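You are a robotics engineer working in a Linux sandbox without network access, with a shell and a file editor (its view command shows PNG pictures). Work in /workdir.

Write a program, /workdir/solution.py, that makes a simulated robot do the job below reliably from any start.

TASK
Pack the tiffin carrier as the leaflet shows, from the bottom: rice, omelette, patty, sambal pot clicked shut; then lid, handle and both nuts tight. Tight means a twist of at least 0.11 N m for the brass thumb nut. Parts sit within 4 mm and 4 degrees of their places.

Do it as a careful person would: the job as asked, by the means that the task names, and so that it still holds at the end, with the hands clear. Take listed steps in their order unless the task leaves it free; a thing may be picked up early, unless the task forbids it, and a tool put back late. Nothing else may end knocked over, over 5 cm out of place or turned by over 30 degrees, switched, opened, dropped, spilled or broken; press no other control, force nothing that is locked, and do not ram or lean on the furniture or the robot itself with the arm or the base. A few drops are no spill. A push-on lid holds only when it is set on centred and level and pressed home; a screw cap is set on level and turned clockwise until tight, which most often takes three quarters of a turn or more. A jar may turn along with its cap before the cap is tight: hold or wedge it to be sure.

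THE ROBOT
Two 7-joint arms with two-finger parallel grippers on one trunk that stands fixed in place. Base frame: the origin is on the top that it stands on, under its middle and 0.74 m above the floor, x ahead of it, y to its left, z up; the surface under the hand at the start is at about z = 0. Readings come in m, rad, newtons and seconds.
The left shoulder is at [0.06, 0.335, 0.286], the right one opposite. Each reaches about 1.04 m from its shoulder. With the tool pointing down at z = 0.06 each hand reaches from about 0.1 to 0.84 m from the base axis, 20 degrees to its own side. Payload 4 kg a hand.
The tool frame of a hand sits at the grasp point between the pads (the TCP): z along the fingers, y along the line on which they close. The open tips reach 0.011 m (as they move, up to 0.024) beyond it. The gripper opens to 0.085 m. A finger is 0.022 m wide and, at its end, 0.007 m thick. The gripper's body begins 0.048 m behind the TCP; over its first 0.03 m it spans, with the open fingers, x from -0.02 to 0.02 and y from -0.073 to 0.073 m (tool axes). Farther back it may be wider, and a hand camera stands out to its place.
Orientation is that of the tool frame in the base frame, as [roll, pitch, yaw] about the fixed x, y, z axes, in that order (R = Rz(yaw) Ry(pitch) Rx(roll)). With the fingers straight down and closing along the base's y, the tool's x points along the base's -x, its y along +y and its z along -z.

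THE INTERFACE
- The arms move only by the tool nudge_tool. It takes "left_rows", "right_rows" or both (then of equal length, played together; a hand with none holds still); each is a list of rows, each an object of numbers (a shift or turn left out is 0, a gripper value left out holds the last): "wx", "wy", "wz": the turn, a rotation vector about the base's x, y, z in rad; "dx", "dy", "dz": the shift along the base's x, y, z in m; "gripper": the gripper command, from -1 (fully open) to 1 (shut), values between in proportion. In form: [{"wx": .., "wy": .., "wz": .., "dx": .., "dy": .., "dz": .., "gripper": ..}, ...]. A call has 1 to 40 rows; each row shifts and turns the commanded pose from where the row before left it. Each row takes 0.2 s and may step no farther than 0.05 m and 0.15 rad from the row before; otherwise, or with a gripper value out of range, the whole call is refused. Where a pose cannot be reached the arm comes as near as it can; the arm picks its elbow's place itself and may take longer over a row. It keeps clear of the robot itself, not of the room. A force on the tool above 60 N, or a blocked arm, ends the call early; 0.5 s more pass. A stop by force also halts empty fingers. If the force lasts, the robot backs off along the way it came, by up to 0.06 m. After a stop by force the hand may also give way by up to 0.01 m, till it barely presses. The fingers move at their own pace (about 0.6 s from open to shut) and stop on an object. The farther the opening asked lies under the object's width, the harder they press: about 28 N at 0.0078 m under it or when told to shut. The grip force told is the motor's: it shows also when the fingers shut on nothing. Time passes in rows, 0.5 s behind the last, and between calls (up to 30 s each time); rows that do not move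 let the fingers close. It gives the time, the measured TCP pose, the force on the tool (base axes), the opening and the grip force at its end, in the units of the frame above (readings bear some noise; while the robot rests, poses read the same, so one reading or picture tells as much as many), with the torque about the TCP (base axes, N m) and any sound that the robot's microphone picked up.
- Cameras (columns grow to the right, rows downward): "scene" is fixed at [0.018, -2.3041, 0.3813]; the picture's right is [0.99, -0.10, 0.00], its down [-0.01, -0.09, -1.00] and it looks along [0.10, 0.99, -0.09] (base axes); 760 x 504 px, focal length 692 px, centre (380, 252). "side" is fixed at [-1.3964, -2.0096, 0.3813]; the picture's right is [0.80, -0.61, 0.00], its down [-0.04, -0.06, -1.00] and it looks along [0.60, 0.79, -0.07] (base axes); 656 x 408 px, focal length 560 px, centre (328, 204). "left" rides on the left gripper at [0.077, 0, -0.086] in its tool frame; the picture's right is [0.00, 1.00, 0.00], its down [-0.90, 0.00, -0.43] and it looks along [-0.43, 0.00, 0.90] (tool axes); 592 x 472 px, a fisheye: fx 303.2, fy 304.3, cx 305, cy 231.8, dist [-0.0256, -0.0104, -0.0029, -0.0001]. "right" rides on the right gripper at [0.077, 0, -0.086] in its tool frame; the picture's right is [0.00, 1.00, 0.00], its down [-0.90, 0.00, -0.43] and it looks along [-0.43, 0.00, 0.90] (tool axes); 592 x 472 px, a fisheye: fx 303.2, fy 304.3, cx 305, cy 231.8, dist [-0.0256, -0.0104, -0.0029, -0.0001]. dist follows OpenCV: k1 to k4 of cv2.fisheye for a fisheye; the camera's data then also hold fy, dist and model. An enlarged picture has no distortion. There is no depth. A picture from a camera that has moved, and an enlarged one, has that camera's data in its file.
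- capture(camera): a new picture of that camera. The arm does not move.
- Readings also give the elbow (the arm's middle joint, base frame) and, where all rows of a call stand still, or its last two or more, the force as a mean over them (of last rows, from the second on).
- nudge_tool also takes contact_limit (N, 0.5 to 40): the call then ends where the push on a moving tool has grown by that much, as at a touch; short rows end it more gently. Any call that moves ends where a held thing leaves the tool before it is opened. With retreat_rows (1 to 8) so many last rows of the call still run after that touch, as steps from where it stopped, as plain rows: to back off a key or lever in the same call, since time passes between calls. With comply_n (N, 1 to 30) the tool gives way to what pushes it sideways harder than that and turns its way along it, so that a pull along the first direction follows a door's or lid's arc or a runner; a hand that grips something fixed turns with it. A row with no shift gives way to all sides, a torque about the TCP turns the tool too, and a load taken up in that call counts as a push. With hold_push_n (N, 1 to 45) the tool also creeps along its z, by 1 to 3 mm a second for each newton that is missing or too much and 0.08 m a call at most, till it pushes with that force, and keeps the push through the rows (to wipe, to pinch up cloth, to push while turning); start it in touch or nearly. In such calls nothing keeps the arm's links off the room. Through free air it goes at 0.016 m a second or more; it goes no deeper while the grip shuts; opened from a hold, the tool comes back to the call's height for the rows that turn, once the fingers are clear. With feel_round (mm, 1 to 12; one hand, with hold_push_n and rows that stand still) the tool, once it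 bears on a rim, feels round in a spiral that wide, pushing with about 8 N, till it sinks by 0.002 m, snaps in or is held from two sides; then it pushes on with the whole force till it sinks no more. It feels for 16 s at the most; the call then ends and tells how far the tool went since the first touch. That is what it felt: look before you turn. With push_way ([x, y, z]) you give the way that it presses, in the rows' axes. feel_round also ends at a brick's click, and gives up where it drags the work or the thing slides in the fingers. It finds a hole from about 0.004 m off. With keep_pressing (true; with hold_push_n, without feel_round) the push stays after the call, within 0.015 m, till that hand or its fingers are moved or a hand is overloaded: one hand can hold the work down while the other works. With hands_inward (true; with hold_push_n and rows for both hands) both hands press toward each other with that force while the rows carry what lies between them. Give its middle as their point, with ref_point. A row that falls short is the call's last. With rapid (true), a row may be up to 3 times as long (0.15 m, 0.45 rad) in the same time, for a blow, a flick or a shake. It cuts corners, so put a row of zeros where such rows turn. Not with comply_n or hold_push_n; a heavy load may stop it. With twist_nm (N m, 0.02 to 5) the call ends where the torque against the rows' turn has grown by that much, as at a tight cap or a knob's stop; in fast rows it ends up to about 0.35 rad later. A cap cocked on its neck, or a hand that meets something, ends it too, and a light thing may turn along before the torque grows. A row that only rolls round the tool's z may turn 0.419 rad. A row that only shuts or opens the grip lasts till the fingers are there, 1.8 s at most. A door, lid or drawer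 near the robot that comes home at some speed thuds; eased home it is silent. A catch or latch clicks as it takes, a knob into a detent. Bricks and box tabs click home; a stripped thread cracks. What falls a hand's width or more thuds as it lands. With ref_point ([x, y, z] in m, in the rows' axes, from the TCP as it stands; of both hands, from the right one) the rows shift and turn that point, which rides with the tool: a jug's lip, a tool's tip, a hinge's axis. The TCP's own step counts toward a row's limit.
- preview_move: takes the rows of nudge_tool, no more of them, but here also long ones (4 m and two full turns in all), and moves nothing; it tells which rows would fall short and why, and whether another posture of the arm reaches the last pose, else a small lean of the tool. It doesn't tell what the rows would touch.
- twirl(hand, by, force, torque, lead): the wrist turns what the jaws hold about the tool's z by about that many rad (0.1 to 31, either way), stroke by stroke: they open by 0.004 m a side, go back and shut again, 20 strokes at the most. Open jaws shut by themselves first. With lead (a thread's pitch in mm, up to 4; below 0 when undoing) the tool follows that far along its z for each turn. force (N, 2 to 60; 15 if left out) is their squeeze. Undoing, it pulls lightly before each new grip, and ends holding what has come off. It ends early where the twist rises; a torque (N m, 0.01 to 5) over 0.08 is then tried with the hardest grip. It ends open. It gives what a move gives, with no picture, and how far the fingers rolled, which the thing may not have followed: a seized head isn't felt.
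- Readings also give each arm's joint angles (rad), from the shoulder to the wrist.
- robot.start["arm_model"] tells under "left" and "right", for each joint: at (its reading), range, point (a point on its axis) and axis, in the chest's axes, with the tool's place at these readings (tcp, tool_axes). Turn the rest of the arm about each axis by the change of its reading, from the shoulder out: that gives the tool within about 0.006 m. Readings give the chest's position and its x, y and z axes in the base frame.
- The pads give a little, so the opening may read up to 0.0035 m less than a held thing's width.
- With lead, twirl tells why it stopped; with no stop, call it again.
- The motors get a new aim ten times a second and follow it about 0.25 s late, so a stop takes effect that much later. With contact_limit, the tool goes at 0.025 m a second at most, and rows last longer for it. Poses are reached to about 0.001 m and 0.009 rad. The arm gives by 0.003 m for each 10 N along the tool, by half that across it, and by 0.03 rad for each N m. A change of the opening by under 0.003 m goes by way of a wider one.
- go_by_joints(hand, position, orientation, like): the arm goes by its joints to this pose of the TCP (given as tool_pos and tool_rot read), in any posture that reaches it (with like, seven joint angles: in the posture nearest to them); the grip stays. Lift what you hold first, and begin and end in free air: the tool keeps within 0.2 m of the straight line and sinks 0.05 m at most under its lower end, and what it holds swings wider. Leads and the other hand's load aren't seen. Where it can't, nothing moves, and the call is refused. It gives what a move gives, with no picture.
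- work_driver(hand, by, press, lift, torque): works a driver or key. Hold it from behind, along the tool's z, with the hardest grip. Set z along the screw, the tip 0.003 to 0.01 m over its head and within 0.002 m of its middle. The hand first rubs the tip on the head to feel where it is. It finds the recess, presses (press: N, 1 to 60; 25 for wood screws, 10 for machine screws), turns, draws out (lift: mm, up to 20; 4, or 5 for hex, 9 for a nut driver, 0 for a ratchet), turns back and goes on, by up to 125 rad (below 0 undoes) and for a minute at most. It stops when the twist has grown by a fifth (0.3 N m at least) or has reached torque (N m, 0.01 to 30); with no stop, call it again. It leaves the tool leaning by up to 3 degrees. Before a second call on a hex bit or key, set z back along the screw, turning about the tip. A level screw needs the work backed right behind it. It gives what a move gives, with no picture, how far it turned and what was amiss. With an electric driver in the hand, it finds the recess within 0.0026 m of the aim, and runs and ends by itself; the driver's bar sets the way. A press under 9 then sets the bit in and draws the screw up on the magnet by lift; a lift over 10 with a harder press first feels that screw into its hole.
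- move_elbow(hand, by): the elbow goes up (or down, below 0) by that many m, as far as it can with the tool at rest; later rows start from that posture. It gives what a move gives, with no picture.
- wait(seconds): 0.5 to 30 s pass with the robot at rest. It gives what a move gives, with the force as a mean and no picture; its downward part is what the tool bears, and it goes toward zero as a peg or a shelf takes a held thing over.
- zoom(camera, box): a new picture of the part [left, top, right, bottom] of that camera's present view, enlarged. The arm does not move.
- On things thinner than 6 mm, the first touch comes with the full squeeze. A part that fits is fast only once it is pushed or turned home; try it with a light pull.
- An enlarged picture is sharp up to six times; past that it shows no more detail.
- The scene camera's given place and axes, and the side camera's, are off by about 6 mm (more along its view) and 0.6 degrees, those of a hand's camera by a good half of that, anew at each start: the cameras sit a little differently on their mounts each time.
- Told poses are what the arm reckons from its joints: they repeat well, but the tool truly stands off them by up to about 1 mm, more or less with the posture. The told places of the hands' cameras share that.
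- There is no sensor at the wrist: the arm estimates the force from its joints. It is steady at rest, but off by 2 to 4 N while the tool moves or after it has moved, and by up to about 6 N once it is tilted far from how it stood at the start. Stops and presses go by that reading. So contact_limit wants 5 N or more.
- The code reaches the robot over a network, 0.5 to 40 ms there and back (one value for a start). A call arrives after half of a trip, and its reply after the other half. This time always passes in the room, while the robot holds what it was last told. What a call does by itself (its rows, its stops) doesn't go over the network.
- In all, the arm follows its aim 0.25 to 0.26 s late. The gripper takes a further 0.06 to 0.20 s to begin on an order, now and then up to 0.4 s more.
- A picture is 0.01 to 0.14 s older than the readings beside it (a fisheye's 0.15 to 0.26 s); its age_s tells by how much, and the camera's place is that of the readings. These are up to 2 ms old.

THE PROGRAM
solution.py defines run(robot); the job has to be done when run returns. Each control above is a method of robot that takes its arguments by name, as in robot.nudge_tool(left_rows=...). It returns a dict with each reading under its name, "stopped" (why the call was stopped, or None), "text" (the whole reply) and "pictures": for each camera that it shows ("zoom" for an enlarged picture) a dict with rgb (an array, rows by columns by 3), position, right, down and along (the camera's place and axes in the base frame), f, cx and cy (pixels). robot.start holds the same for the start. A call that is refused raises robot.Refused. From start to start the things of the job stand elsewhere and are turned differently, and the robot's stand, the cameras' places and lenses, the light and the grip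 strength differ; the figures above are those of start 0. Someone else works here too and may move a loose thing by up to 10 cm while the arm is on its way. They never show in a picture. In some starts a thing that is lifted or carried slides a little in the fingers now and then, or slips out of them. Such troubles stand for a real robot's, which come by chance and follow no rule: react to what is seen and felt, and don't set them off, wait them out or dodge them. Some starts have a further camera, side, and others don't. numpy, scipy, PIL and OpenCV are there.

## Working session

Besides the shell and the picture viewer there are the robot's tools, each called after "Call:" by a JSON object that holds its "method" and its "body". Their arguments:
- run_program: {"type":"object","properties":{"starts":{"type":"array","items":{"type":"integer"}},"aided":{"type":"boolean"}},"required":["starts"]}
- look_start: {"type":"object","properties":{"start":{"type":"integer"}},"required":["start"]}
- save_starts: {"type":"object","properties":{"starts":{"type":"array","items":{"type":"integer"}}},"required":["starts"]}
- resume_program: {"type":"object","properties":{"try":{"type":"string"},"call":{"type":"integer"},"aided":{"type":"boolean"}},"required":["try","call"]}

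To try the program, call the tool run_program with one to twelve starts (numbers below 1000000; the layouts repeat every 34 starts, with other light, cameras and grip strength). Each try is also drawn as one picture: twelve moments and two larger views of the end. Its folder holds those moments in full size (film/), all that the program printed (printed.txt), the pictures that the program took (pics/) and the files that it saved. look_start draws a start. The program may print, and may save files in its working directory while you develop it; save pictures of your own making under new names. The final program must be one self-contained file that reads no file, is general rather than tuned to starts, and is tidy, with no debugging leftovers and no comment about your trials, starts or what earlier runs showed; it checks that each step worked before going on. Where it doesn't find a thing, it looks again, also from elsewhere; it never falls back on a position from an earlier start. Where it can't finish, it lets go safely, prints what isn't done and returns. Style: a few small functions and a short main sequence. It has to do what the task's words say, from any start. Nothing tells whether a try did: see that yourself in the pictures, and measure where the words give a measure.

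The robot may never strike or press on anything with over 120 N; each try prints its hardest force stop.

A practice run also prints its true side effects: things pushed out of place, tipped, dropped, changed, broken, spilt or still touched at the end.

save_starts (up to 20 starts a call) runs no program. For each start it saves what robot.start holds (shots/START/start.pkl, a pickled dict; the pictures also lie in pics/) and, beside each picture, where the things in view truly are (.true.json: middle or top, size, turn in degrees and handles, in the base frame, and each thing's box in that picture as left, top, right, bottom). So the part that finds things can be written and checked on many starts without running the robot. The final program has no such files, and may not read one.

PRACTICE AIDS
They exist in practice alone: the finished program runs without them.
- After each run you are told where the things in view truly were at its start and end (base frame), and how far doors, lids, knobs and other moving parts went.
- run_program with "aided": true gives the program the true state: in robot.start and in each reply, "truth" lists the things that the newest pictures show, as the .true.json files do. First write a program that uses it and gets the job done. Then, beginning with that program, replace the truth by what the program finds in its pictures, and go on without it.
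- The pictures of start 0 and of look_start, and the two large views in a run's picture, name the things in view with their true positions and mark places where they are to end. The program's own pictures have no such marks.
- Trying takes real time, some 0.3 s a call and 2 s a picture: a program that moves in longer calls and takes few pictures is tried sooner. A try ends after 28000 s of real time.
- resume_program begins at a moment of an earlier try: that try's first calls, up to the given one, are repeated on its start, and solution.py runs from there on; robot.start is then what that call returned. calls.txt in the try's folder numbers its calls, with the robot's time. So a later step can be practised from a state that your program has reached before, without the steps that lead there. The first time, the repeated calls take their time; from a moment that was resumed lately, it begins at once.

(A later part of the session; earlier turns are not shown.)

Call:
{"method": "run_program", "body": {"starts": [2,5,13,20,26,30], "aided": true}}

```text
start 2: the program ran to its end; ended at 286 s after 154 calls; force stops 0; side effects: none; picture: runs/019_start2/film.png
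truly, at the start (base frame, m): tiffin frame middle [0.353, 0.087, 0.119], turned 86.0 degrees; enamel tin middle [0.192, 0.321, 0.031], turned -102.0 degrees; enamel tin middle [0.4, 0.322, 0.031], turned -72.0 degrees; enamel tin middle [0.148, -0.042, 0.028], turned -157.0 degrees; enamel tin middle [0.413, -0.088, 0.031], turned -90.0 degrees; rice mound middle [0.195, 0.468, 0.024], turned 102.0 degrees; spring onion omelette middle [0.22, 0.566, 0.016], turned 163.0 degrees; potato patty middle [0.332, -0.321, 0.019], turned -87.0 degrees; sambal pot middle [0.589, -0.272, 0.012], turned 39.0 degrees; enamel lid middle [0.46, 0.573, 0.018], turned 62.0 degrees; carrying handle middle [0.453, 0.112, 0.032], turned -90.0 degrees; sambal pot lid middle [0.361, -0.228, 0.014], turned -74.0 degrees; brass thumb nut middle [0.019, -0.169, 0.008], turned -74.0 degrees; brass thumb nut middle [0.451, -0.333, 0.016], turned 31.0 degrees; beige prep board middle [0.338, 0.112, 0.004], turned -90.0 degrees; tiffin leaflet middle [0.631, 0.093, 0.133], turned -90.0 degrees
truly, at the end (base frame, m): tiffin frame middle [0.353, 0.087, 0.119], turned 86.0 degrees; enamel tin middle [0.097, 0.115, 0.023], turned 180.0 degrees; enamel tin middle [0.4, 0.322, 0.031], turned -72.0 degrees; enamel tin middle [0.148, -0.042, 0.028], turned -157.0 degrees; enamel tin middle [0.413, -0.088, 0.031], turned -90.0 degrees; rice mound middle [0.103, 0.099, 0.02], turned 138.0 degrees; spring onion omelette middle [0.22, 0.566, 0.016], turned 163.0 degrees; potato patty middle [0.332, -0.321, 0.019], turned -87.0 degrees; sambal pot middle [0.589, -0.272, 0.012], turned 39.0 degrees; enamel lid middle [0.46, 0.573, 0.018], turned 62.0 degrees; carrying handle middle [0.453, 0.112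, 0.032], turned -90.0 degrees; sambal pot lid middle [0.361, -0.228, 0.014], turned -74.0 degrees; brass thumb nut middle [0.019, -0.169, 0.008], turned -74.0 degrees; brass thumb nut middle [0.451, -0.333, 0.016], turned 31.0 degrees; beige prep board middle [0.338, 0.112, 0.004], turned -90.0 degrees; grey prep board middle [0.293, 0.112, -0.256], turned -90.0 degrees
Traceback (most recent call last):
  File "solution.py", line 1671, in <lambda>
    hook(Job,'pack_next',before=lambda s:say('PACK',s.scene.to_pack[0].name),after=lambda r,s:say(' seated',perr(s.scene.stack[-1].place)))
                                                                                                                 ~~~~~~~~~~~~~^^^^
IndexError: list index out of range
real 534 s, robot 286 s, calls 154, cpu 20, seated 1 ['dropped on purpose']

start 5: the program ran to its end; ended at 245 s after 158 calls; force stops 0; side effects: none; picture: runs/019_start5/film.png
truly, at the start (base frame, m): tiffin frame middle [0.342, 0.029, 0.119], turned -27.0 degrees; enamel tin middle [0.253, 0.206, 0.031], turned -90.0 degrees; enamel tin middle [0.408, 0.205, 0.031], turned -90.0 degrees; enamel tin middle [0.167, -0.179, 0.031], turned 47.0 degrees; enamel tin middle [0.425, -0.202, 0.031], turned 100.0 degrees; rice mound middle [0.202, 0.409, 0.024], turned -116.0 degrees; spring onion omelette middle [0.309, 0.367, 0.017], turned -161.0 degrees; potato patty middle [0.184, -0.4, 0.019], turned 147.0 degrees; sambal pot middle [0.379, -0.411, 0.02], turned -72.0 degrees; enamel lid middle [0.481, 0.466, 0.018], turned 106.0 degrees; carrying handle middle [0.473, 0.017, 0.032], turned -84.0 degrees; sambal pot lid middle [0.295, -0.464, 0.01], turned -104.0 degrees; brass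 thumb nut middle [0.487, -0.392, 0.016], turned 42.0 degrees; brass thumb nut middle [0.582, -0.301, 0.008], turned -114.0 degrees; tiffin leaflet middle [0.626, 0.03, 0.133], turned -90.0 degrees; beige prep board middle [0.332, 0.005, 0.004], turned -90.0 degrees
truly, at the end (base frame, m): tiffin frame middle [0.342, 0.029, 0.119], turned -27.0 degrees; enamel tin middle [0.234, 0.183, 0.031], turned 0.0 degrees; enamel tin middle [0.408, 0.205, 0.031], turned -90.0 degrees; enamel tin middle [0.167, -0.179, 0.031], turned 47.0 degrees; enamel tin middle [0.425, -0.202, 0.031], turned 100.0 degrees; rice mound middle [0.221, 0.192, 0.028], turned 147.0 degrees; spring onion omelette middle [0.309, 0.367, 0.017], turned -161.0 degrees; potato patty middle [0.184, -0.4, 0.019], turned 147.0 degrees; sambal pot middle [0.379, -0.411, 0.02], turned -72.0 degrees; enamel lid middle [0.481, 0.466, 0.018], turned 106.0 degrees; carrying handle middle [0.473, 0.017, 0.032], turned -84.0 degrees; sambal pot lid middle [0.295, -0.464, 0.01], turned -104.0 degrees; brass thumb nut middle [0.487, -0.392, 0.016], turned 42.0 degrees; brass thumb nut middle [0.582, -0.301, 0.008], turned -114.0 degrees; beige prep board middle [0.332, 0.005, 0.004], turned -90.0 degrees; grey prep board middle [0.293, 0.012, -0.256], turned -90.0 degrees
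Traceback (most recent call last):
  File "solution.py", line 1671, in <lambda>
    hook(Job,'pack_next',before=lambda s:say('PACK',s.scene.to_pack[0].name),after=lambda r,s:say(' seated',perr(s.scene.stack[-1].place)))
                                                                                                                 ~~~~~~~~~~~~~^^^^
IndexError: list index out of range
real 473 s, robot 245 s, calls 158, cpu 19, seated 1 ['the tin does not come to its seat', 'dropped on purpose']

start 13: the program ran to its end; ended at 211 s after 126 calls; force stops 0; side effects: none; picture: runs/019_start13/film.png
truly, at the start (base frame, m): tiffin frame middle [0.28, 0.066, 0.119], turned 97.0 degrees; enamel tin middle [0.2, 0.224, 0.031], turned 180.0 degrees; enamel tin middle [0.415, 0.246, 0.031], turned 9.0 degrees; enamel tin middle [0.184, -0.199, 0.031], turned -157.0 degrees; enamel tin middle [0.413, -0.188, 0.031], turned -90.0 degrees; rice mound middle [0.314, 0.51, 0.016], turned 156.0 degrees; spring onion omelette middle [0.259, 0.392, 0.017], turned -135.0 degrees; potato patty middle [0.156, -0.505, 0.011], turned 139.0 degrees; sambal pot middle [0.367, -0.511, 0.012], turned 159.0 degrees; enamel lid middle [0.614, 0.362, 0.012], turned -3.0 degrees; carrying handle middle [0.453, 0.012, 0.032], turned -90.0 degrees; sambal pot lid middle [0.297, -0.364, 0.014], turned -96.0 degrees; brass thumb nut middle [0.179, -0.323, 0.016], turned 91.0 degrees; brass thumb nut middle [0.621, -0.373, 0.008], turned 113.0 degrees; beige prep board middle [0.338, 0.012, 0.004], turned -90.0 degrees; tiffin leaflet middle [0.625, -0.026, 0.133], turned -92.0 degrees
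truly, at the end (base frame, m): tiffin frame middle [0.28, 0.066, 0.119], turned 97.0 degrees; enamel tin middle [0.278, -0.087, 0.031], turned 179.0 degrees; enamel tin middle [0.415, 0.246, 0.031], turned 9.0 degrees; enamel tin middle [0.184, -0.199, 0.031], turned -157.0 degrees; enamel tin middle [0.413, -0.188, 0.031], turned -90.0 degrees; rice mound middle [0.26, -0.083, 0.028], turned 4.0 degrees; spring onion omelette middle [0.259, 0.392, 0.017], turned -135.0 degrees; potato patty middle [0.156, -0.505, 0.011], turned 139.0 degrees; sambal pot middle [0.367, -0.511, 0.012], turned 159.0 degrees; enamel lid middle [0.614, 0.362, 0.012], turned -3.0 degrees; carrying handle middle [0.453, 0.012, 0.032], turned -90.0 degrees; sambal pot lid middle [0.297, -0.364, 0.014], turned -96.0 degrees; brass thumb nut middle [0.179, -0.323, 0.016], turned 91.0 degrees; brass thumb nut middle [0.621, -0.373, 0.008], turned 113.0 degrees; beige prep board middle [0.338, 0.012, 0.004], turned -90.0 degrees; tiffin leaflet middle [0.625, -0.026, 0.133], turned -92.0 degrees
Traceback (most recent call last):
  File "solution.py", line 1671, in <lambda>
    hook(Job,'pack_next',before=lambda s:say('PACK',s.scene.to_pack[0].name),after=lambda r,s:say(' seated',perr(s.scene.stack[-1].place)))
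                                                                                                                 ~~~~~~~~~~~~~^^^^
IndexError: list index out of range
real 413 s, robot 211 s, calls 126, cpu 18, seated 1 ['dropped on purpose']

start 20: the program ran to its end; ended at 547 s after 331 calls; force stops 0; side effects: none; picture: runs/019_start20/film.png
truly, at the start (base frame, m): tiffin frame middle [0.216, 0.037, 0.119], turned -97.0 degrees; enamel tin middle [0.198, 0.23, 0.031], turned 87.0 degrees; enamel tin middle [0.402, 0.132, 0.031], turned 139.0 degrees; enamel tin middle [0.224, -0.191, 0.031], turned -42.0 degrees; enamel tin middle [0.406, -0.187, 0.031], turned -90.0 degrees; rice mound middle [0.15, 0.389, 0.02], turned -14.0 degrees; spring onion omelette middle [0.324, 0.346, 0.017], turned -155.0 degrees; potato patty middle [0.279, -0.355, 0.019], turned 75.0 degrees; sambal pot middle [0.153, -0.397, 0.016], turned 169.0 degrees; enamel lid middle [0.486, 0.348, 0.02], turned -160.0 degrees; carrying handle middle [0.413, -0.049, 0.032], turned -156.0 degrees; sambal pot lid middle [0.477, -0.444, 0.011], turned -123.0 degrees; brass thumb nut middle [0.352, -0.406, 0.016], turned 67.0 degrees; brass thumb nut middle [0.539, -0.276, 0.008], turned -112.0 degrees; tiffin leaflet middle [0.618, -0.008, 0.133], turned -90.0 degrees; beige prep board middle [0.331, 0.013, 0.004], turned -90.0 degrees
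truly, at the end (base frame, m): tiffin frame middle [0.216, 0.037, 0.119], turned -97.0 degrees; enamel tin middle [0.216, 0.037, 0.036], turned 82.0 degrees; enamel tin middle [0.216, 0.037, 0.078], turned 83.0 degrees; enamel tin middle [0.224, -0.191, 0.031], turned -42.0 degrees; enamel tin middle [0.406, -0.187, 0.031], turned -90.0 degrees; rice mound middle [0.216, 0.037, 0.032], turned 179.0 degrees; spring onion omelette middle [0.216, 0.037, 0.067], turned 154.0 degrees; potato patty middle [0.279, -0.355, 0.019], turned 75.0 degrees; sambal pot middle [0.153, -0.397, 0.016], turned 169.0 degrees; enamel lid middle [0.486, 0.348, 0.02], turned -160.0 degrees; carrying handle middle [0.413, -0.049, 0.032], turned -156.0 degrees; sambal pot lid middle [0.477, -0.444, 0.011], turned -123.0 degrees; brass thumb nut middle [0.352, -0.406, 0.016], turned 67.0 degrees; brass thumb nut middle [0.539, -0.276, 0.008], turned -112.0 degrees; orange t-shirt middle [0.284, -0.842, 0.01], its own corners (two of the hem, then the upper outer ends) [[0.492, -1.009, 0.002], [0.489, -0.701, 0.014], [0.261, -0.727, 0.012], [0.259, -0.974, 0.004]], the middle of its top edge [0.083, -0.827, 0.013], 63% lying open
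real 971 s, robot 547 s, calls 331, cpu 33, seated 4 ['dropped on purpose', 'dropped on purpose']

start 26: the program ran to its end; ended at 207 s after 128 calls; force stops 0; side effects: none; picture: runs/019_start26/film.png
truly, at the start (base frame, m): tiffin frame middle [0.271, -0.002, 0.119], turned -85.0 degrees; enamel tin middle [0.218, 0.212, 0.031], turned -21.0 degrees; enamel tin middle [0.409, 0.227, 0.031], turned -89.0 degrees; enamel tin middle [0.199, -0.211, 0.031], turned -28.0 degrees; enamel tin middle [0.415, -0.173, 0.031], turned -89.0 degrees; rice mound middle [0.319, 0.369, 0.024], turned 91.0 degrees; spring onion omelette middle [0.254, 0.457, 0.017], turned 86.0 degrees; potato patty middle [0.448, -0.502, 0.011], turned -79.0 degrees; sambal pot middle [0.501, -0.305, 0.02], turned -97.0 degrees; enamel lid middle [0.506, 0.443, 0.018], turned -24.0 degrees; carrying handle middle [0.452, 0.028, 0.032], turned -89.0 degrees; sambal pot lid middle [0.293, -0.343, 0.014], turned -59.0 degrees; brass thumb nut middle [0.499, -0.395, 0.016], turned -167.0 degrees; brass thumb nut middle [0.188, -0.41, 0.016], turned -24.0 degrees; tiffin leaflet middle [0.628, 0.029, 0.133], turned -88.0 degrees; beige prep board middle [0.337, 0.026, 0.004], turned -89.0 degrees
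truly, at the end (base frame, m): tiffin frame middle [0.272, -0.002, 0.119], turned -85.0 degrees; enamel tin middle [0.233, 0.185, 0.031], turned 0.0 degrees; enamel tin middle [0.409, 0.227, 0.031], turned -89.0 degrees; enamel tin middle [0.199, -0.211, 0.031], turned -28.0 degrees; enamel tin middle [0.415, -0.173, 0.031], turned -89.0 degrees; rice mound middle [0.227, 0.201, 0.028], turned 140.0 degrees; spring onion omelette middle [0.254, 0.457, 0.017], turned 86.0 degrees; potato patty middle [0.448, -0.502, 0.011], turned -79.0 degrees; sambal pot middle [0.501, -0.305, 0.02], turned -97.0 degrees; enamel lid middle [0.506, 0.443, 0.018], turned -24.0 degrees; carrying handle middle [0.452, 0.028, 0.032], turned -89.0 degrees; sambal pot lid middle [0.293, -0.343, 0.014], turned -59.0 degrees; brass thumb nut middle [0.499, -0.395, 0.016], turned -167.0 degrees; brass thumb nut middle [0.188, -0.41, 0.016], turned -24.0 degrees; beige prep board middle [0.337, 0.026, 0.004], turned -89.0 degrees; grey prep board middle [0.293, 0.012, -0.256], turned -90.0 degrees
Traceback (most recent call last):
  File "solution.py", line 1671, in <lambda>
    hook(Job,'pack_next',before=lambda s:say('PACK',s.scene.to_pack[0].name),after=lambda r,s:say(' seated',perr(s.scene.stack[-1].place)))
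                                                                                                                 ~~~~~~~~~~~~~^^^^
IndexError: list index out of range
real 410 s, robot 207 s, calls 128, cpu 17, seated 1 ['dropped on purpose']

start 30: the program ran to its end; ended at 908 s after 535 calls; force stops 0; side effects: tf rice was dropped, not set down; picture: runs/019_start30/film.png
truly, at the start (base frame, m): tiffin frame middle [0.323, -0.088, 0.119], turned -90.0 degrees; enamel tin middle [0.258, 0.112, 0.031], turned -90.0 degrees; enamel tin middle [0.413, 0.112, 0.031], turned -90.0 degrees; enamel tin middle [0.258, -0.288, 0.031], turned -90.0 degrees; enamel tin middle [0.413, -0.288, 0.031], turned -90.0 degrees; rice mound middle [0.273, 0.237, 0.024], turned 163.0 degrees; spring onion omelette middle [0.251, 0.365, 0.016], turned -107.0 degrees; potato patty middle [0.109, -0.216, 0.011], turned 7.0 degrees; sambal pot middle [0.362, -0.471, 0.02], turned 115.0 degrees; enamel lid middle [0.491, 0.315, 0.02], turned -3.0 degrees; carrying handle middle [0.417, -0.115, 0.032], turned -89.0 degrees; sambal pot lid middle [0.264, -0.431, 0.014], turned -125.0 degrees; brass thumb nut middle [0.519, -0.357, 0.012], turned 87.0 degrees; brass thumb nut middle [0.472, -0.589, 0.008], turned -109.0 degrees; tiffin leaflet middle [0.633, -0.069, 0.133], turned -91.0 degrees; beige prep board middle [0.338, -0.088, 0.004], turned -90.0 degrees
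truly, at the end (base frame, m): tiffin frame middle [0.323, -0.088, 0.119], turned -90.0 degrees; enamel tin middle [0.324, -0.087, 0.036], turned -90.0 degrees; enamel tin middle [0.399, 0.113, 0.031], turned 1.0 degrees; enamel tin middle [0.324, -0.086, 0.078], turned 90.0 degrees; enamel tin middle [0.413, -0.288, 0.031], turned -90.0 degrees; rice mound middle [0.325, -0.09, 0.032], turned -71.0 degrees; spring onion omelette middle [0.323, -0.084, 0.067], turned -8.0 degrees; potato patty middle [0.109, -0.216, 0.011], turned 7.0 degrees; sambal pot middle [0.362, -0.471, 0.02], turned 115.0 degrees; enamel lid middle [0.491, 0.315, 0.02], turned -3.0 degrees; carrying handle middle [0.417, -0.115, 0.032], turned -89.0 degrees; sambal pot lid middle [0.264, -0.431, 0.014], turned -125.0 degrees; brass thumb nut middle [0.519, -0.357, 0.012], turned 87.0 degrees; brass thumb nut middle [0.472, -0.589, 0.008], turned -109.0 degrees
real 1655 s, robot 908 s, calls 535, cpu 87, seated 6 ['the tin is not where it was', 'stopped (left hand): the held thing left the tool; ', 'stopped (right hand): the held thing left the tool;', 'stopped in row 2 (right hand): the held thing left ']
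```

```bash
cd /workdir && sed -i "s/after=lambda r,s:say(' seated',perr(s.scene.stack\[-1\].place)))/)\nhook(Scene,'add_to_stack',after=lambda r,s,p:say(' seated',perr(s.stack[-1].place)))/" dev/harness.py && grep -n "add_to_stack\|'pack_next'" dev/harness.py; grep -B9 -A12 "does not come" runs/019_start5/out.txt | cut -c1-170; grep -vE " hold | rod |squeeze|lower" runs/019_start30/out.txt | cut -c1-150; grep -A4 DROP runs/019_start20/out.txt | cut -c1-150
```

```text
61:hook(Job,'pack_next',before=lambda s:say('PACK',s.scene.to_pack[0].name),)
62:hook(Scene,'add_to_stack',after=lambda r,s,p:say(' seated',perr(s.stack[-1].place)))
[29 50s]   locate tin 0.78 at [253.17 206.17   7.79] tilt 0.3 | err [0.14 0.06] foot 8 tilt 0 dyaw -0.3 moved 1.5
[34 57s]   squeeze w 3.5 g 22.8
[41 69s]   hold 0.52 [ 0.56  0.07  0.83  0.33  0.77 -0.1 ] at [177.61  25.6  286.71] tilt 1.5 | err [0.23 0.06] foot 285 tilt 0 dyaw 0.4 g 23.1
[44 71s]   rod 0.63 [ 0.14 -0.22  0.  ] err [-0.29  0.11 -0.48]
[47 74s]   rod 0.81 [-0.21 -0.71 -0.01] err [-0.1   0.7   0.32]
[50 79s]   hold 0.58 [ 0.34 -0.27 -0.85 -0.47 -0.29 -0.31] at [342.8   28.86 254.2 ] tilt 0.7 | err [0.57 1.03] foot 254 tilt 0 dyaw 0.2 g 23.3
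[55 85s]   hold 0.59 [ 0.58  0.13  0.21 -0.03 -0.79 -0.31] at [341.98  28.49 200.32] tilt 0.6 | err [0.2  0.47] foot 200 tilt 0 dyaw -0.1 g 23.0
[59 88s]   hold 0.52 [ 0.33  0.06  0.24  0.02 -0.57 -0.29] at [342.08  28.21 188.5 ] tilt 0.5 | err [0.27 0.28] foot 187 tilt 0 dyaw 0.1 g 22.9
[60 96s]   lower 26.5 F [-0.6, -0.1, 2.7] off [-0.06  0.42] stop
Trouble: the tin does not come to its seat
[68 104s]   locate tin 0.78 at [342.03  30.27  12.62] tilt 0.2 | err [-0.05  0.32] foot 13 tilt 0 dyaw 0.4 moved 2.2
[68 104s]  on carrier? True 0.78
[68 104s] PACK tin
[68 104s]  seated [ 1.54 -1.56  4.7  -0.17 -0.13  0.12]
[68 104s] PACK rice
[68 104s]  plan rice left lean 23 relay
[74 116s]   locate rice 0.76 at [202.72 410.01   8.36] tilt 0.2 | err [0.74 1.06] foot 8 tilt 0 moved 2.3
[87 133s]   squeeze w 54.7 g 3.9
[89 136s]  set down [337.02 503.59  25.7 ]
[97 151s]   lower 1.5 F [0.3, 0.9, 1.5] off [0.08 0.01] 
[99 154s]  plan rice left lean 0 
[106 166s]   locate rice 0.81 at [334.4  502.7    0.02] tilt 0.1 | err [0.4  0.72] foot 0 tilt 0 moved 1.5
[22 27s] survey 13 board [339.48 -86.76  -0.  ] frame [323.42 -86.93  90.07]
[22 27s] PACK tin
[22 27s]  plan tin right lean 0 
[28 48s]   MISSING locate ['0.32'] [267.98 115.94   8.03]
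Trouble: the tin is not where it was
[63 103s] survey 13 board [339.87 -87.41  -0.01] frame [323.61 -86.73  89.85]
[63 103s] PACK tin
[63 103s]  plan tin right lean 0 
[69 122s]   locate tin 0.84 at [296.99 148.33   7.73] tilt 0.2 | err [-0.05 -0.58] foot 8 tilt 0 dyaw 0.4 moved 2.5
[105 173s]   locate tin 0.75 at [324.35 -87.39  12.55] tilt 0.3 | err [ 0.21 -0.4 ] foot 13 tilt 0 dyaw 0.0 moved 0.4
[105 173s]  seated [ -0.22  -1.06   4.59   0.38   0.4  179.91]
[105 173s] PACK rice
[105 173s]  plan rice left lean 11 relay
[113 195s]   locate rice 0.75 at [272.92 237.07   8.07] tilt 0.1 | err [-0.1   0.04] foot 8 tilt 0 moved 1.4
[125 211s]  set down [119.37 -84.53  24.78]
[128 218s]   ! go_by_joints thud stopped (left hand): the held thing left the tool; the commanded pose is now the measured one
Trouble: stopped (left hand): the held thing left the tool; the commanded pose is now the measured one
[148 245s] survey 12 board [339.65 -88.     0.01] frame [323.29 -87.15  90.12]
[148 245s] PACK rice
[148 245s]  plan rice right lean 0 
[154 266s]   locate rice 0.82 at [192.98 -64.78  39.21] tilt 179.8 | err [-0.07  0.17] foot 8 tilt 180 moved 5.4
[154 266s]  plan rice left lean 0 relay
[164 296s]   locate rice 0.74 at [192.93 -65.17  39.28] tilt 179.8 | err [-0.11 -0.14] foot 8 tilt 180 moved 0.3
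[192 346s]   ! nudge_tool  stopped in row 3 (right hand): the held thing left the tool; the commanded pose is now the measured one
[199 354s]  set down [221.32  56.67  33.99]
[203 367s]   ! go_by_joints thud, thud stopped (right hand): the held thing left the tool; the commanded pose is now the measured one
Trouble: stopped (right hand): the held thing left the tool; the commanded pose is now the measured one
[223 396s] survey 12 board [339.97 -87.76  -0.06] frame [323.29 -87.15  90.12]
[223 396s] PACK rice
[223 396s]  plan rice right lean 0 
[230 419s]   locate rice 0.76 at [284.91  27.29   8.02] tilt 0.0 | err [-0.08  0.31] foot 8 tilt 0 moved 1.1
[252 451s]   ! nudge_tool thud stopped in row 2 (right hand): the held thing left the tool; the commanded pose is now the measured one
Trouble: stopped in row 2 (right hand): the held thing left the tool; the commanded pose is now the measured one
[258 456s]   locate rice 0.66 at [324.62 -89.07  17.02] tilt 0.4 | err [-0.43  0.83] foot 17 tilt 0 moved 1.7
[258 456s]  on carrier? True 0.48
[258 456s] PACK rice
[258 456s]  seated [-1.88 -1.34  9.06 -0.11 -0.1   0.  ]
[258 456s] PACK tin
[258 456s]  plan tin left lean 0 
[267 477s]   locate tin 0.87 at [413.33 112.73   7.37] tilt 0.3 | err [0.32 0.62] foot 8 tilt 0 dyaw -0.0 moved 0.6
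[300 520s]   locate tin 0.82 at [323.93 -86.74  54.38] tilt 0.2 | err [-0.02  0.19] foot 55 tilt 0 dyaw -0.2 moved 0.2
[300 520s]  seated [-0.57 -0.48 46.41  0.22  0.09 -0.09]
[300 520s] PACK omelette
[300 520s]  plan omelette left lean 15 relay
[306 533s]   locate omelette 0.91 at [250.88 362.21   8.55] tilt 20.1 | err [-0.15  0.08] foot -4 tilt 19 moved 1.5
[318 550s]  set down [441.54 171.66  33.85]
[319 552s]   ! nudge_tool  stopped in row 3 (left hand): the held thing left the tool; the commanded pose is now the measured one
Trouble: stopped in row 3 (left hand): the held thing left the tool; the commanded pose is now the measured one
[338 576s] survey 10 board [339.45 -87.79   0.01] frame [323.52 -85.95  89.94]
[338 576s] PACK omelette
[338 576s]  plan omelette left lean 13 relay
[344 596s]   locate omelette 0.89 at [261.01 367.38   5.8 ] tilt 14.4 | err [-1.    0.45] foot -4 tilt 16 moved 1.5
[354 609s]  set down [436.95 153.65  32.95]
[367 631s]  plan omelette left lean 0 
[370 634s]   locate omelette 0.90 at [439.14 151.57   7.95] tilt 0.2 | err [0.12 0.57] foot 8 tilt 0 moved 0.5
[388 657s]   locate tin 0.78 at [323.37 -87.01  54.87] tilt 0.1 | err [-0.6  -0.04] foot 55 tilt 0 dyaw -0.0 moved 0.6
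[390 660s]   ! nudge_tool thud 
[390 660s] DROP omelette u 1 [337.3 -71.7 281.6]
Trouble: dropped on purpose
[396 665s]   locate omelette 0.95 at [336.83 -71.01  59.  ] tilt 0.3 | err [-0.18  0.95] foot 59 tilt 0 moved 20.9
[396 665s]  on carrier? True 0.95
[396 665s] PACK omelette
[396 665s] UNPACK
[396 665s]  plan tin left lean 0 
[401 677s]   locate tin 0.81 at [324.07 -86.69  54.64] tilt 0.2 | err [0.   0.27] foot 55 tilt 0 dyaw -0.1 moved 0.8
[409 690s]  set down [388.38  60.38  52.47]
[417 708s]  seated [-1.88 -1.34  9.06 -0.11 -0.1   0.  ]
[417 708s] PACK tin
[417 708s]  plan tin right lean 0 
[425 736s]   locate tin 0.87 at [ 258.3  -287.4     7.71] tilt 0.2 | err [0.31 0.52] foot 8 tilt 0 dyaw -0.1 moved 1.2
[457 788s]   locate tin 0.73 at [323.75 -86.7   54.59] tilt 0.5 | err [-0.42 -0.61] foot 55 tilt 0 dyaw -0.1 moved 0.6
[457 788s]  seated [  0.68  -0.51  46.61   0.79   0.53 179.81]
[457 788s] PACK omelette
[457 788s]  plan omelette left lean 0 relay
[466 810s]   locate omelette 0.94 at [383.33 125.86  12.32] tilt 0.2 | err [ 0.3  -0.13] foot 12 tilt 0 moved 0.7
[480 828s]  set down [121.19 -97.67  26.16]
[491 848s]  plan omelette left lean 0 
[494 850s]   locate omelette 0.93 at [119.51 -87.82  -0.17] tilt 0.1 | err [-0.48  0.19] foot 0 tilt 0 moved 0.3
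[511 872s]   locate tin 0.81 at [322.94 -85.91  55.02] tilt 0.1 | err [-1.    0.09] foot 55 tilt 0 dyaw 0.1 moved 1.1
[530 896s]   locate omelette 0.91 at [322.61 -84.17  58.99] tilt 0.3 | err [-0.41 -0.21] foot 59 tilt 0 moved 2.5
[530 896s]  seated [ 2.44 -0.19 51.01  0.    0.   59.91]
[121 200s] DROP rice u 1 [230.3  47.2 281.5]
Trouble: dropped on purpose
[127 206s]   locate rice 0.65 at [230.2   46.41  16.85] tilt 0.5 | err [-0.9  -0.51] foot 17 tilt 0 moved 17.8
[127 206s]  on carrier? True 0.52
[127 206s] PACK rice
--
[259 423s] DROP omelette u 1 [209.3  49.2 280.9]
Trouble: dropped on purpose
[265 428s]   locate omelette 0.92 at [208.98  47.51  58.97] tilt 0.5 | err [-1.08  0.54] foot 59 tilt 0 moved 12.6
[265 428s]  on carrier? True 0.92
[265 428s] PACK omelette
```

```bash
cd /workdir && cat > /tmp/s.py <<'E'
import glob,re,collections,numpy as np,pickle
N=collections.Counter(); Ls=collections.defaultdict(list); G=collections.defaultdict(list)
for r in sorted(glob.glob('runs/01[02369]*')):
    T=open(r+'/out.txt').read().split('\n'); kind=None; g=None; seq=''
    for l in T:
        m=re.match(r'\[(\d+) (\d+)s\]\s+plan (.*) (left|right)',l)
        if m: kind=m[3]
        m=re.match(r'\[(\d+) (\d+)s\]\s+squeeze w (\S+) g (\S+)',l)
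        if m: N[kind]+=1; g=float(m[4]); t=int(m[2]); G[kind].append(g); seq+='.'; n=int(m[1])
        m=re.match(r'\[(\d+) (\d+)s\]',l)
        if m: now=int(m[2])
        if 'DROP' in l: g=None
        if g and l.startswith('Trouble') and ('left the tool' in l or 'proper hold' in l) or g and 'left the tool' in l and 'stopped' in l:
            Ls[kind].append((r[5:].replace('_start','/'),g,now-t)); g=None; seq=seq[:-1]+kind[0].upper()
    if seq.strip('.'): print(r[5:],seq)
for k in N: print(k,N[k],len(Ls[k]),'median g %.1f'%np.median(G[k]),Ls[k] if k in('rice','omelette','patty') else [a[2] for a in Ls[k]])
E
python /tmp/s.py
```

```text
010_start1 .R.............
010_start10 .RRRR.
010_start21 .R.....P.........
010_start3 R...P....
010_start30 .R....P........N....
010_start31 .R
010_start4 ...R
010_start5 .R
010_start6 .......P.......N.N..
010_start7 .....P.....
010_start9 ...T..O...........H
012_start10 TRRRRRRRR
012_start13 ......PP..........
012_start17 RR...............
012_start26 .....P..........
012_start28 .RR..PP....P
012_start3 ....P..........
012_start31 .RR...OO.............
012_start33 ....P..........
012_start4 ..R......P.TT...L....
012_start5 .RRR....P.......H.N...
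012_start7 .....P.
012_start9 ......P..T..........
013_start41 .R.....
013_start48 R...............
013_start50 .....P.........
013_start53 ......P.........
013_start54 ......PPP...S......
013_start56 RRR...P.........
013_start62 ....P..............
016_start1 .RR......
016_start11 R.......P............
016_start14 RR....P.P.........
016_start19 ..R.R.T...P............N....
016_start21 .R...................
016_start25 ...RRR...P.......
016_start27 ....O................
016_start32 RR...............N..
016_start4 RRRR.......
016_start6 ........PP...S....L.....
016_start8 .R.R.........
019_start20 .R.R.....
019_start26 R..
019_start30 .RRRR.O......
tin 213 6 median g 27.8 [2, 31, 2, 0, 0, 0]
rice 122 60 median g 3.6 [('010/1', 27.8, 79), ('010/10', 3.9, 1), ('010/10', 3.2, 1), ('010/10', 2.9, 1), ('010/10', 3.1, 1), ('010/21', 2.9, 44), ('010/3', 21.1, 62), ('010/30', 3.3, 40), ('010/31', 3.8, 213), ('010/4', 3.0, 24), ('010/5', 3.6, 9), ('012/10', 3.5, 1), ('012/10', 3.5, 1), ('012/10', 3.5, 1), ('012/10', 3.6, 2), ('012/10', 3.3, 1), ('012/10', 4.0, 1), ('012/10', 4.0, 1), ('012/10', 3.3, 1), ('012/17', 20.6, 67), ('012/17', 3.3, 42), ('012/28', 3.2, 53), ('012/28', 3.5, 1), ('012/31', 4.0, 0), ('012/31', 4.2, 0), ('012/4', 3.5, 0), ('012/5', 4.2, 42), ('012/5', 3.1, 6), ('012/5', 4.0, 18), ('013/41', 3.9, 6), ('013/48', 39.7, 67), ('013/56', 24.3, 79), ('013/56', 3.9, 46), ('013/56', 3.1, 50), ('016/1', 28.2, 75), ('016/1', 4.5, 71), ('016/11', 33.4, 90), ('016/14', 25.0, 70), ('016/14', 4.7, 16), ('016/19', 4.8, 43), ('016/19', 4.4, 58), ('016/21', 3.3, 45), ('016/25', 3.8, 4), ('016/25', 3.4, 0), ('016/25', 23.2, 0), ('016/32', 26.8, 78), ('016/32', 6.8, 59), ('016/4', 38.8, 80), ('016/4', 4.7, 47), ('016/4', 3.4, 2), ('016/4', 5.1, 0), ('016/8', 26.6, 66), ('016/8',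 3.6, 50), ('019/20', 5.1, 52), ('019/20', 3.3, 38), ('019/26', 26.7, 87), ('019/30', 3.6, 9), ('019/30', 4.0, 39), ('019/30', 3.5, 19), ('019/30', 3.8, 10)]
omelette 76 5 median g 4.0 [('010/9', 2.7, 4), ('012/31', 3.2, 6), ('012/31', 4.0, 5), ('016/27', 35.5, 84), ('019/30', 4.1, 4)]
patty 62 30 median g 3.7 [('010/21', 33.0, 68), ('010/3', 21.3, 65), ('010/30', 17.3, 64), ('010/6', 2.6, 23), ('010/7', 31.0, 69), ('012/13', 3.2, 3), ('012/13', 3.1, 7), ('012/26', 27.0, 77), ('012/28', 29.2, 69), ('012/28', 3.2, 46), ('012/3', 21.4, 74), ('012/33', 31.7, 77), ('012/4', 6.2, 41), ('012/5', 23.6, 84), ('012/7', 31.1, 92), ('012/9', 21.7, 77), ('013/50', 40.2, 70), ('013/53', 22.1, 77), ('013/54', 18.3, 68), ('013/54', 3.4, 32), ('013/54', 4.0, 23), ('013/56', 23.6, 87), ('013/62', 33.6, 73), ('016/11', 32.7, 75), ('016/14', 4.6, 44), ('016/14', 3.2, 7), ('016/19', 27.2, 78), ('016/25', 24.4, 86), ('016/6', 3.1, 5), ('016/6', 5.5, 12)]
sambal pot 49 2 median g 32.9 [3, 6]
pot lid 55 1 median g 31.0 [8]
lid 51 2 median g 33.5 [2, 2]
handle 43 2 median g 30.9 [8, 3]
nut 88 6 median g 31.0 [4, 4, 2, 0, 0, 3]
```

```bash
cd /workdir && sed -i "s/ or g and 'left the tool' in l and 'stopped' in l:/:/; s/runs\/01\[02369\]/runs\/01[2369]/" /tmp/s.py && python /tmp/s.py
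```

```text
012_start10 TRRRRRRRR
012_start13 ......PP..........
012_start28 ..R........P
012_start31 .RR...OO.............
012_start4 ..R........TT...L....
012_start5 ..RR............H.N...
012_start9 .........T..........
013_start41 .R.....
013_start54 ........P...S......
016_start14 .R......P.........
016_start19 ......T................N....
016_start25 ...RRR...........
016_start32 .................N..
016_start4 ..RR.......
016_start6 ........PP...S....L.....
019_start30 .R.RR.O......
tin 177 5 median g 27.7 [31, 2, 0, 0, 0]
rice 100 24 median g 3.8 [('012/10', 3.5, 1), ('012/10', 3.5, 1), ('012/10', 3.5, 1), ('012/10', 3.6, 2), ('012/10', 3.3, 1), ('012/10', 4.0, 1), ('012/10', 4.0, 1), ('012/10', 3.3, 1), ('012/28', 3.5, 1), ('012/31', 4.0, 0), ('012/31', 4.2, 0), ('012/4', 3.5, 0), ('012/5', 3.1, 6), ('012/5', 4.0, 18), ('013/41', 3.9, 6), ('016/14', 4.7, 16), ('016/25', 3.8, 4), ('016/25', 3.4, 0), ('016/25', 23.2, 0), ('016/4', 3.4, 2), ('016/4', 5.1, 0), ('019/30', 3.6, 9), ('019/30', 3.5, 19), ('019/30', 3.8, 10)]
omelette 64 3 median g 4.1 [('012/31', 3.2, 6), ('012/31', 4.0, 5), ('019/30', 4.1, 4)]
patty 52 6 median g 3.8 [('012/13', 3.2, 3), ('012/13', 3.1, 7), ('013/54', 4.0, 23), ('016/14', 3.2, 7), ('016/6', 3.1, 5), ('016/6', 5.5, 12)]
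sambal pot 41 2 median g 32.9 [3, 6]
pot lid 45 1 median g 31.0 [8]
lid 45 2 median g 33.6 [2, 2]
handle 35 1 median g 31.1 [3]
nut 74 3 median g 30.9 [0, 0, 3]
```

```bash
cd /workdir && cat > /tmp/s2.py <<'E'
import glob,re,collections,numpy as np,pickle
S=collections.defaultdict(list); N=collections.Counter()
for r in sorted(glob.glob('runs/01[2369]*')):
    for l in open(r+'/out.txt'):
        m=re.match(r'\[(\d+) (\d+)s\]\s+plan (.*) (left|right)',l)
        if m: kind=m[3]
        m=re.match(r'\[(\d+) (\d+)s\]\s+hold (\S+) \[(.*?)\]',l)
        if m:
            v=np.array(m[4].split(),float); N[kind]+=1
            if abs(v[2])>2.5: S[kind].append((r[5:].replace('_start','/'),round(v[2])))
for k in N: print(k,N[k],S[k])
E
python /tmp/s2.py; python dev/calls.py 019_start30 124-128 245-253 | cut -c1-200;  python dev/calls.py 019_start5 59-63 | cut -c1-260
```

```text
tin 590 [('012/13', -8), ('012/17', -3), ('012/28', -8), ('012/28', -5), ('012/31', -3), ('012/4', -5), ('012/4', -6), ('012/5', 4), ('012/5', -6), ('012/9', -9), ('013/41', -7), ('016/11', -3), ('016/11', -6), ('016/14', -6), ('016/19', -8), ('016/19', -4), ('016/25', -3), ('016/25', -5), ('016/4', -3)]
rice 121 [('013/41', 7), ('013/41', 7), ('013/41', 7), ('013/41', 5), ('013/41', 4), ('013/41', 6), ('013/54', -3), ('013/56', -3), ('013/56', -3)]
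omelette 98 [('012/17', -3), ('012/31', -3)]
patty 83 [('012/26', -3), ('012/3', -3), ('016/19', -5), ('016/25', -3)]
sambal pot 84 [('012/31', -9), ('012/33', -4), ('013/54', -4), ('013/57', -5)]
pot lid 75 [('013/54', 3)]
lid 96 [('012/4', -3)]
handle 112 [('012/13', -6), ('012/4', -5), ('012/9', 6), ('013/62', -4), ('013/62', 5), ('013/62', 3), ('013/62', -4), ('013/62', 5), ('016/19', -6)]
nut 152 [('012/17', -5), ('016/27', -3), ('016/32', -4)]
--
124 nudge_tool 2 rows [ 0.  0. 12.] [0. 0. 0.]  -> t209.6 l [269.6 238.2  44.3] [-179.9   11.6  -19.9] w55.7 g3.8 F[1.  1.  0.1]    
125 nudge_tool 4 rows [ 9.7 -3.6 37.7] [0. 0. 0.]  -> t211.0 l [279.3 235.   83.1] [-179.8   11.6  -19.9] w55.7 g3.7 F[1.6 1.9 0.4]    
126 nudge_tool 7 rows [  0.    0.  246.9] [0. 0. 0.]  -> t212.9 l [279.6 234.7 329.8] [-179.9   11.4  -19.9] w55.7 g3.4 F[0.6 0.7 0.1]    
127 go_by_joints [352.3  34.  330. ] like [0.8, 0.26, 0.0, 1.47, 0.0, 1.41, -0.04] -> t215.4 l [352.2  33.8 329.3] [-179.8    0.2  -43.7] w55.7 g3.4 F[ 0.1  0.7 -0.6] J[0.76, 0.26, -0.04, 1.48, 0.01, 
128 go_by_joints [121.1 -94.3 330. ] like [1.42, 0.45, 0.0, 1.22, -0.01, 1.67, -0.03] -> t217.7 l [135.2 -91.7 330.5] [-179.8   10.9  -78. ] w53.6 g0.1 F[ 2.3 -0.2 -0.2] J[1.37, 0.43, -0.03, 1.25, 0.0
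--
245 nudge_tool 3 rows [0. 0. 0.] [0. 0. 0.] grip 52.7  -> t440.7 r [285.   27.7  35. ] [-180.     0.    99.8] w54.7 g3.8 F[1.9 0.1 1.7]    
246 nudge_tool 2 rows [ 0.  0. 12.] [0. 0. 0.]  -> t441.6 r [285.   27.5  47.2] [-180.     0.    99.8] w54.7 g3.4 F[1.5 0.6 1.4]    
247 nudge_tool 4 rows [ 0.   0.2 37.8] [0. 0. 0.]  -> t443.0 r [285.2  27.   84.5] [-179.9    0.    99.8] w54.7 g4.0 F[ 1.3  1.1 -0.7]    
248 nudge_tool 7 rows [  0.    0.  245.5] [0. 0. 0.]  -> t445.0 r [284.7  27.2 330.7] [-180.    -0.1   99.8] w54.4 g3.3 F[ 3.8 -0.2 -0.2]    
249 go_by_joints [324.3 -87.5 330. ] like [0.74, 0.13, 0.0, 1.64, -0.0, 1.37, -0.22] -> t448.4 r [323.4 -87.9 329.8] [-179.7    0.    30.4] w54.4 g3.8 F[3.3 1.5 0.7] J[0.77, 0.12, 0.04, 1.66, -0.01, 1
250 wait     
251 zoom     
252 nudge_tool 2 rows [  0.   -0.8 -48.3] [-0.  -0.2  0.1]  -> t450.8 r [324.7 -87.6 286.8] [180.   -0.4  30. ] w52.5 g0.1 F[-0.1 -0.1 -1. ] stopped in row 2 (right hand): the held thing left the tool
253 wait     
--
59 capture     
60 nudge_tool 37 rows [   0.3   -0.  -181.7] [ 0.1 -0.2 -0.1] {'contact_limit': 9} -> t95.6 l [356.4  79.8  82.8] [179.1  -0.8 -13.9] w0.0 g21.5 F[-0.6 -0.1  2.7] stopped in row 32 (left hand): the force on the tool changed by as much as was asked; the    
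61 wait     
62 nudge_tool 3 rows [0. 0. 0.] [0. 0. 0.] grip 9.0  -> t98.2 l [356.5  79.3  83.1] [179.4  -0.8 -13.9] w9.9 g0.0 F[-0.7 -0.1  0.6]    
63 wait     
```

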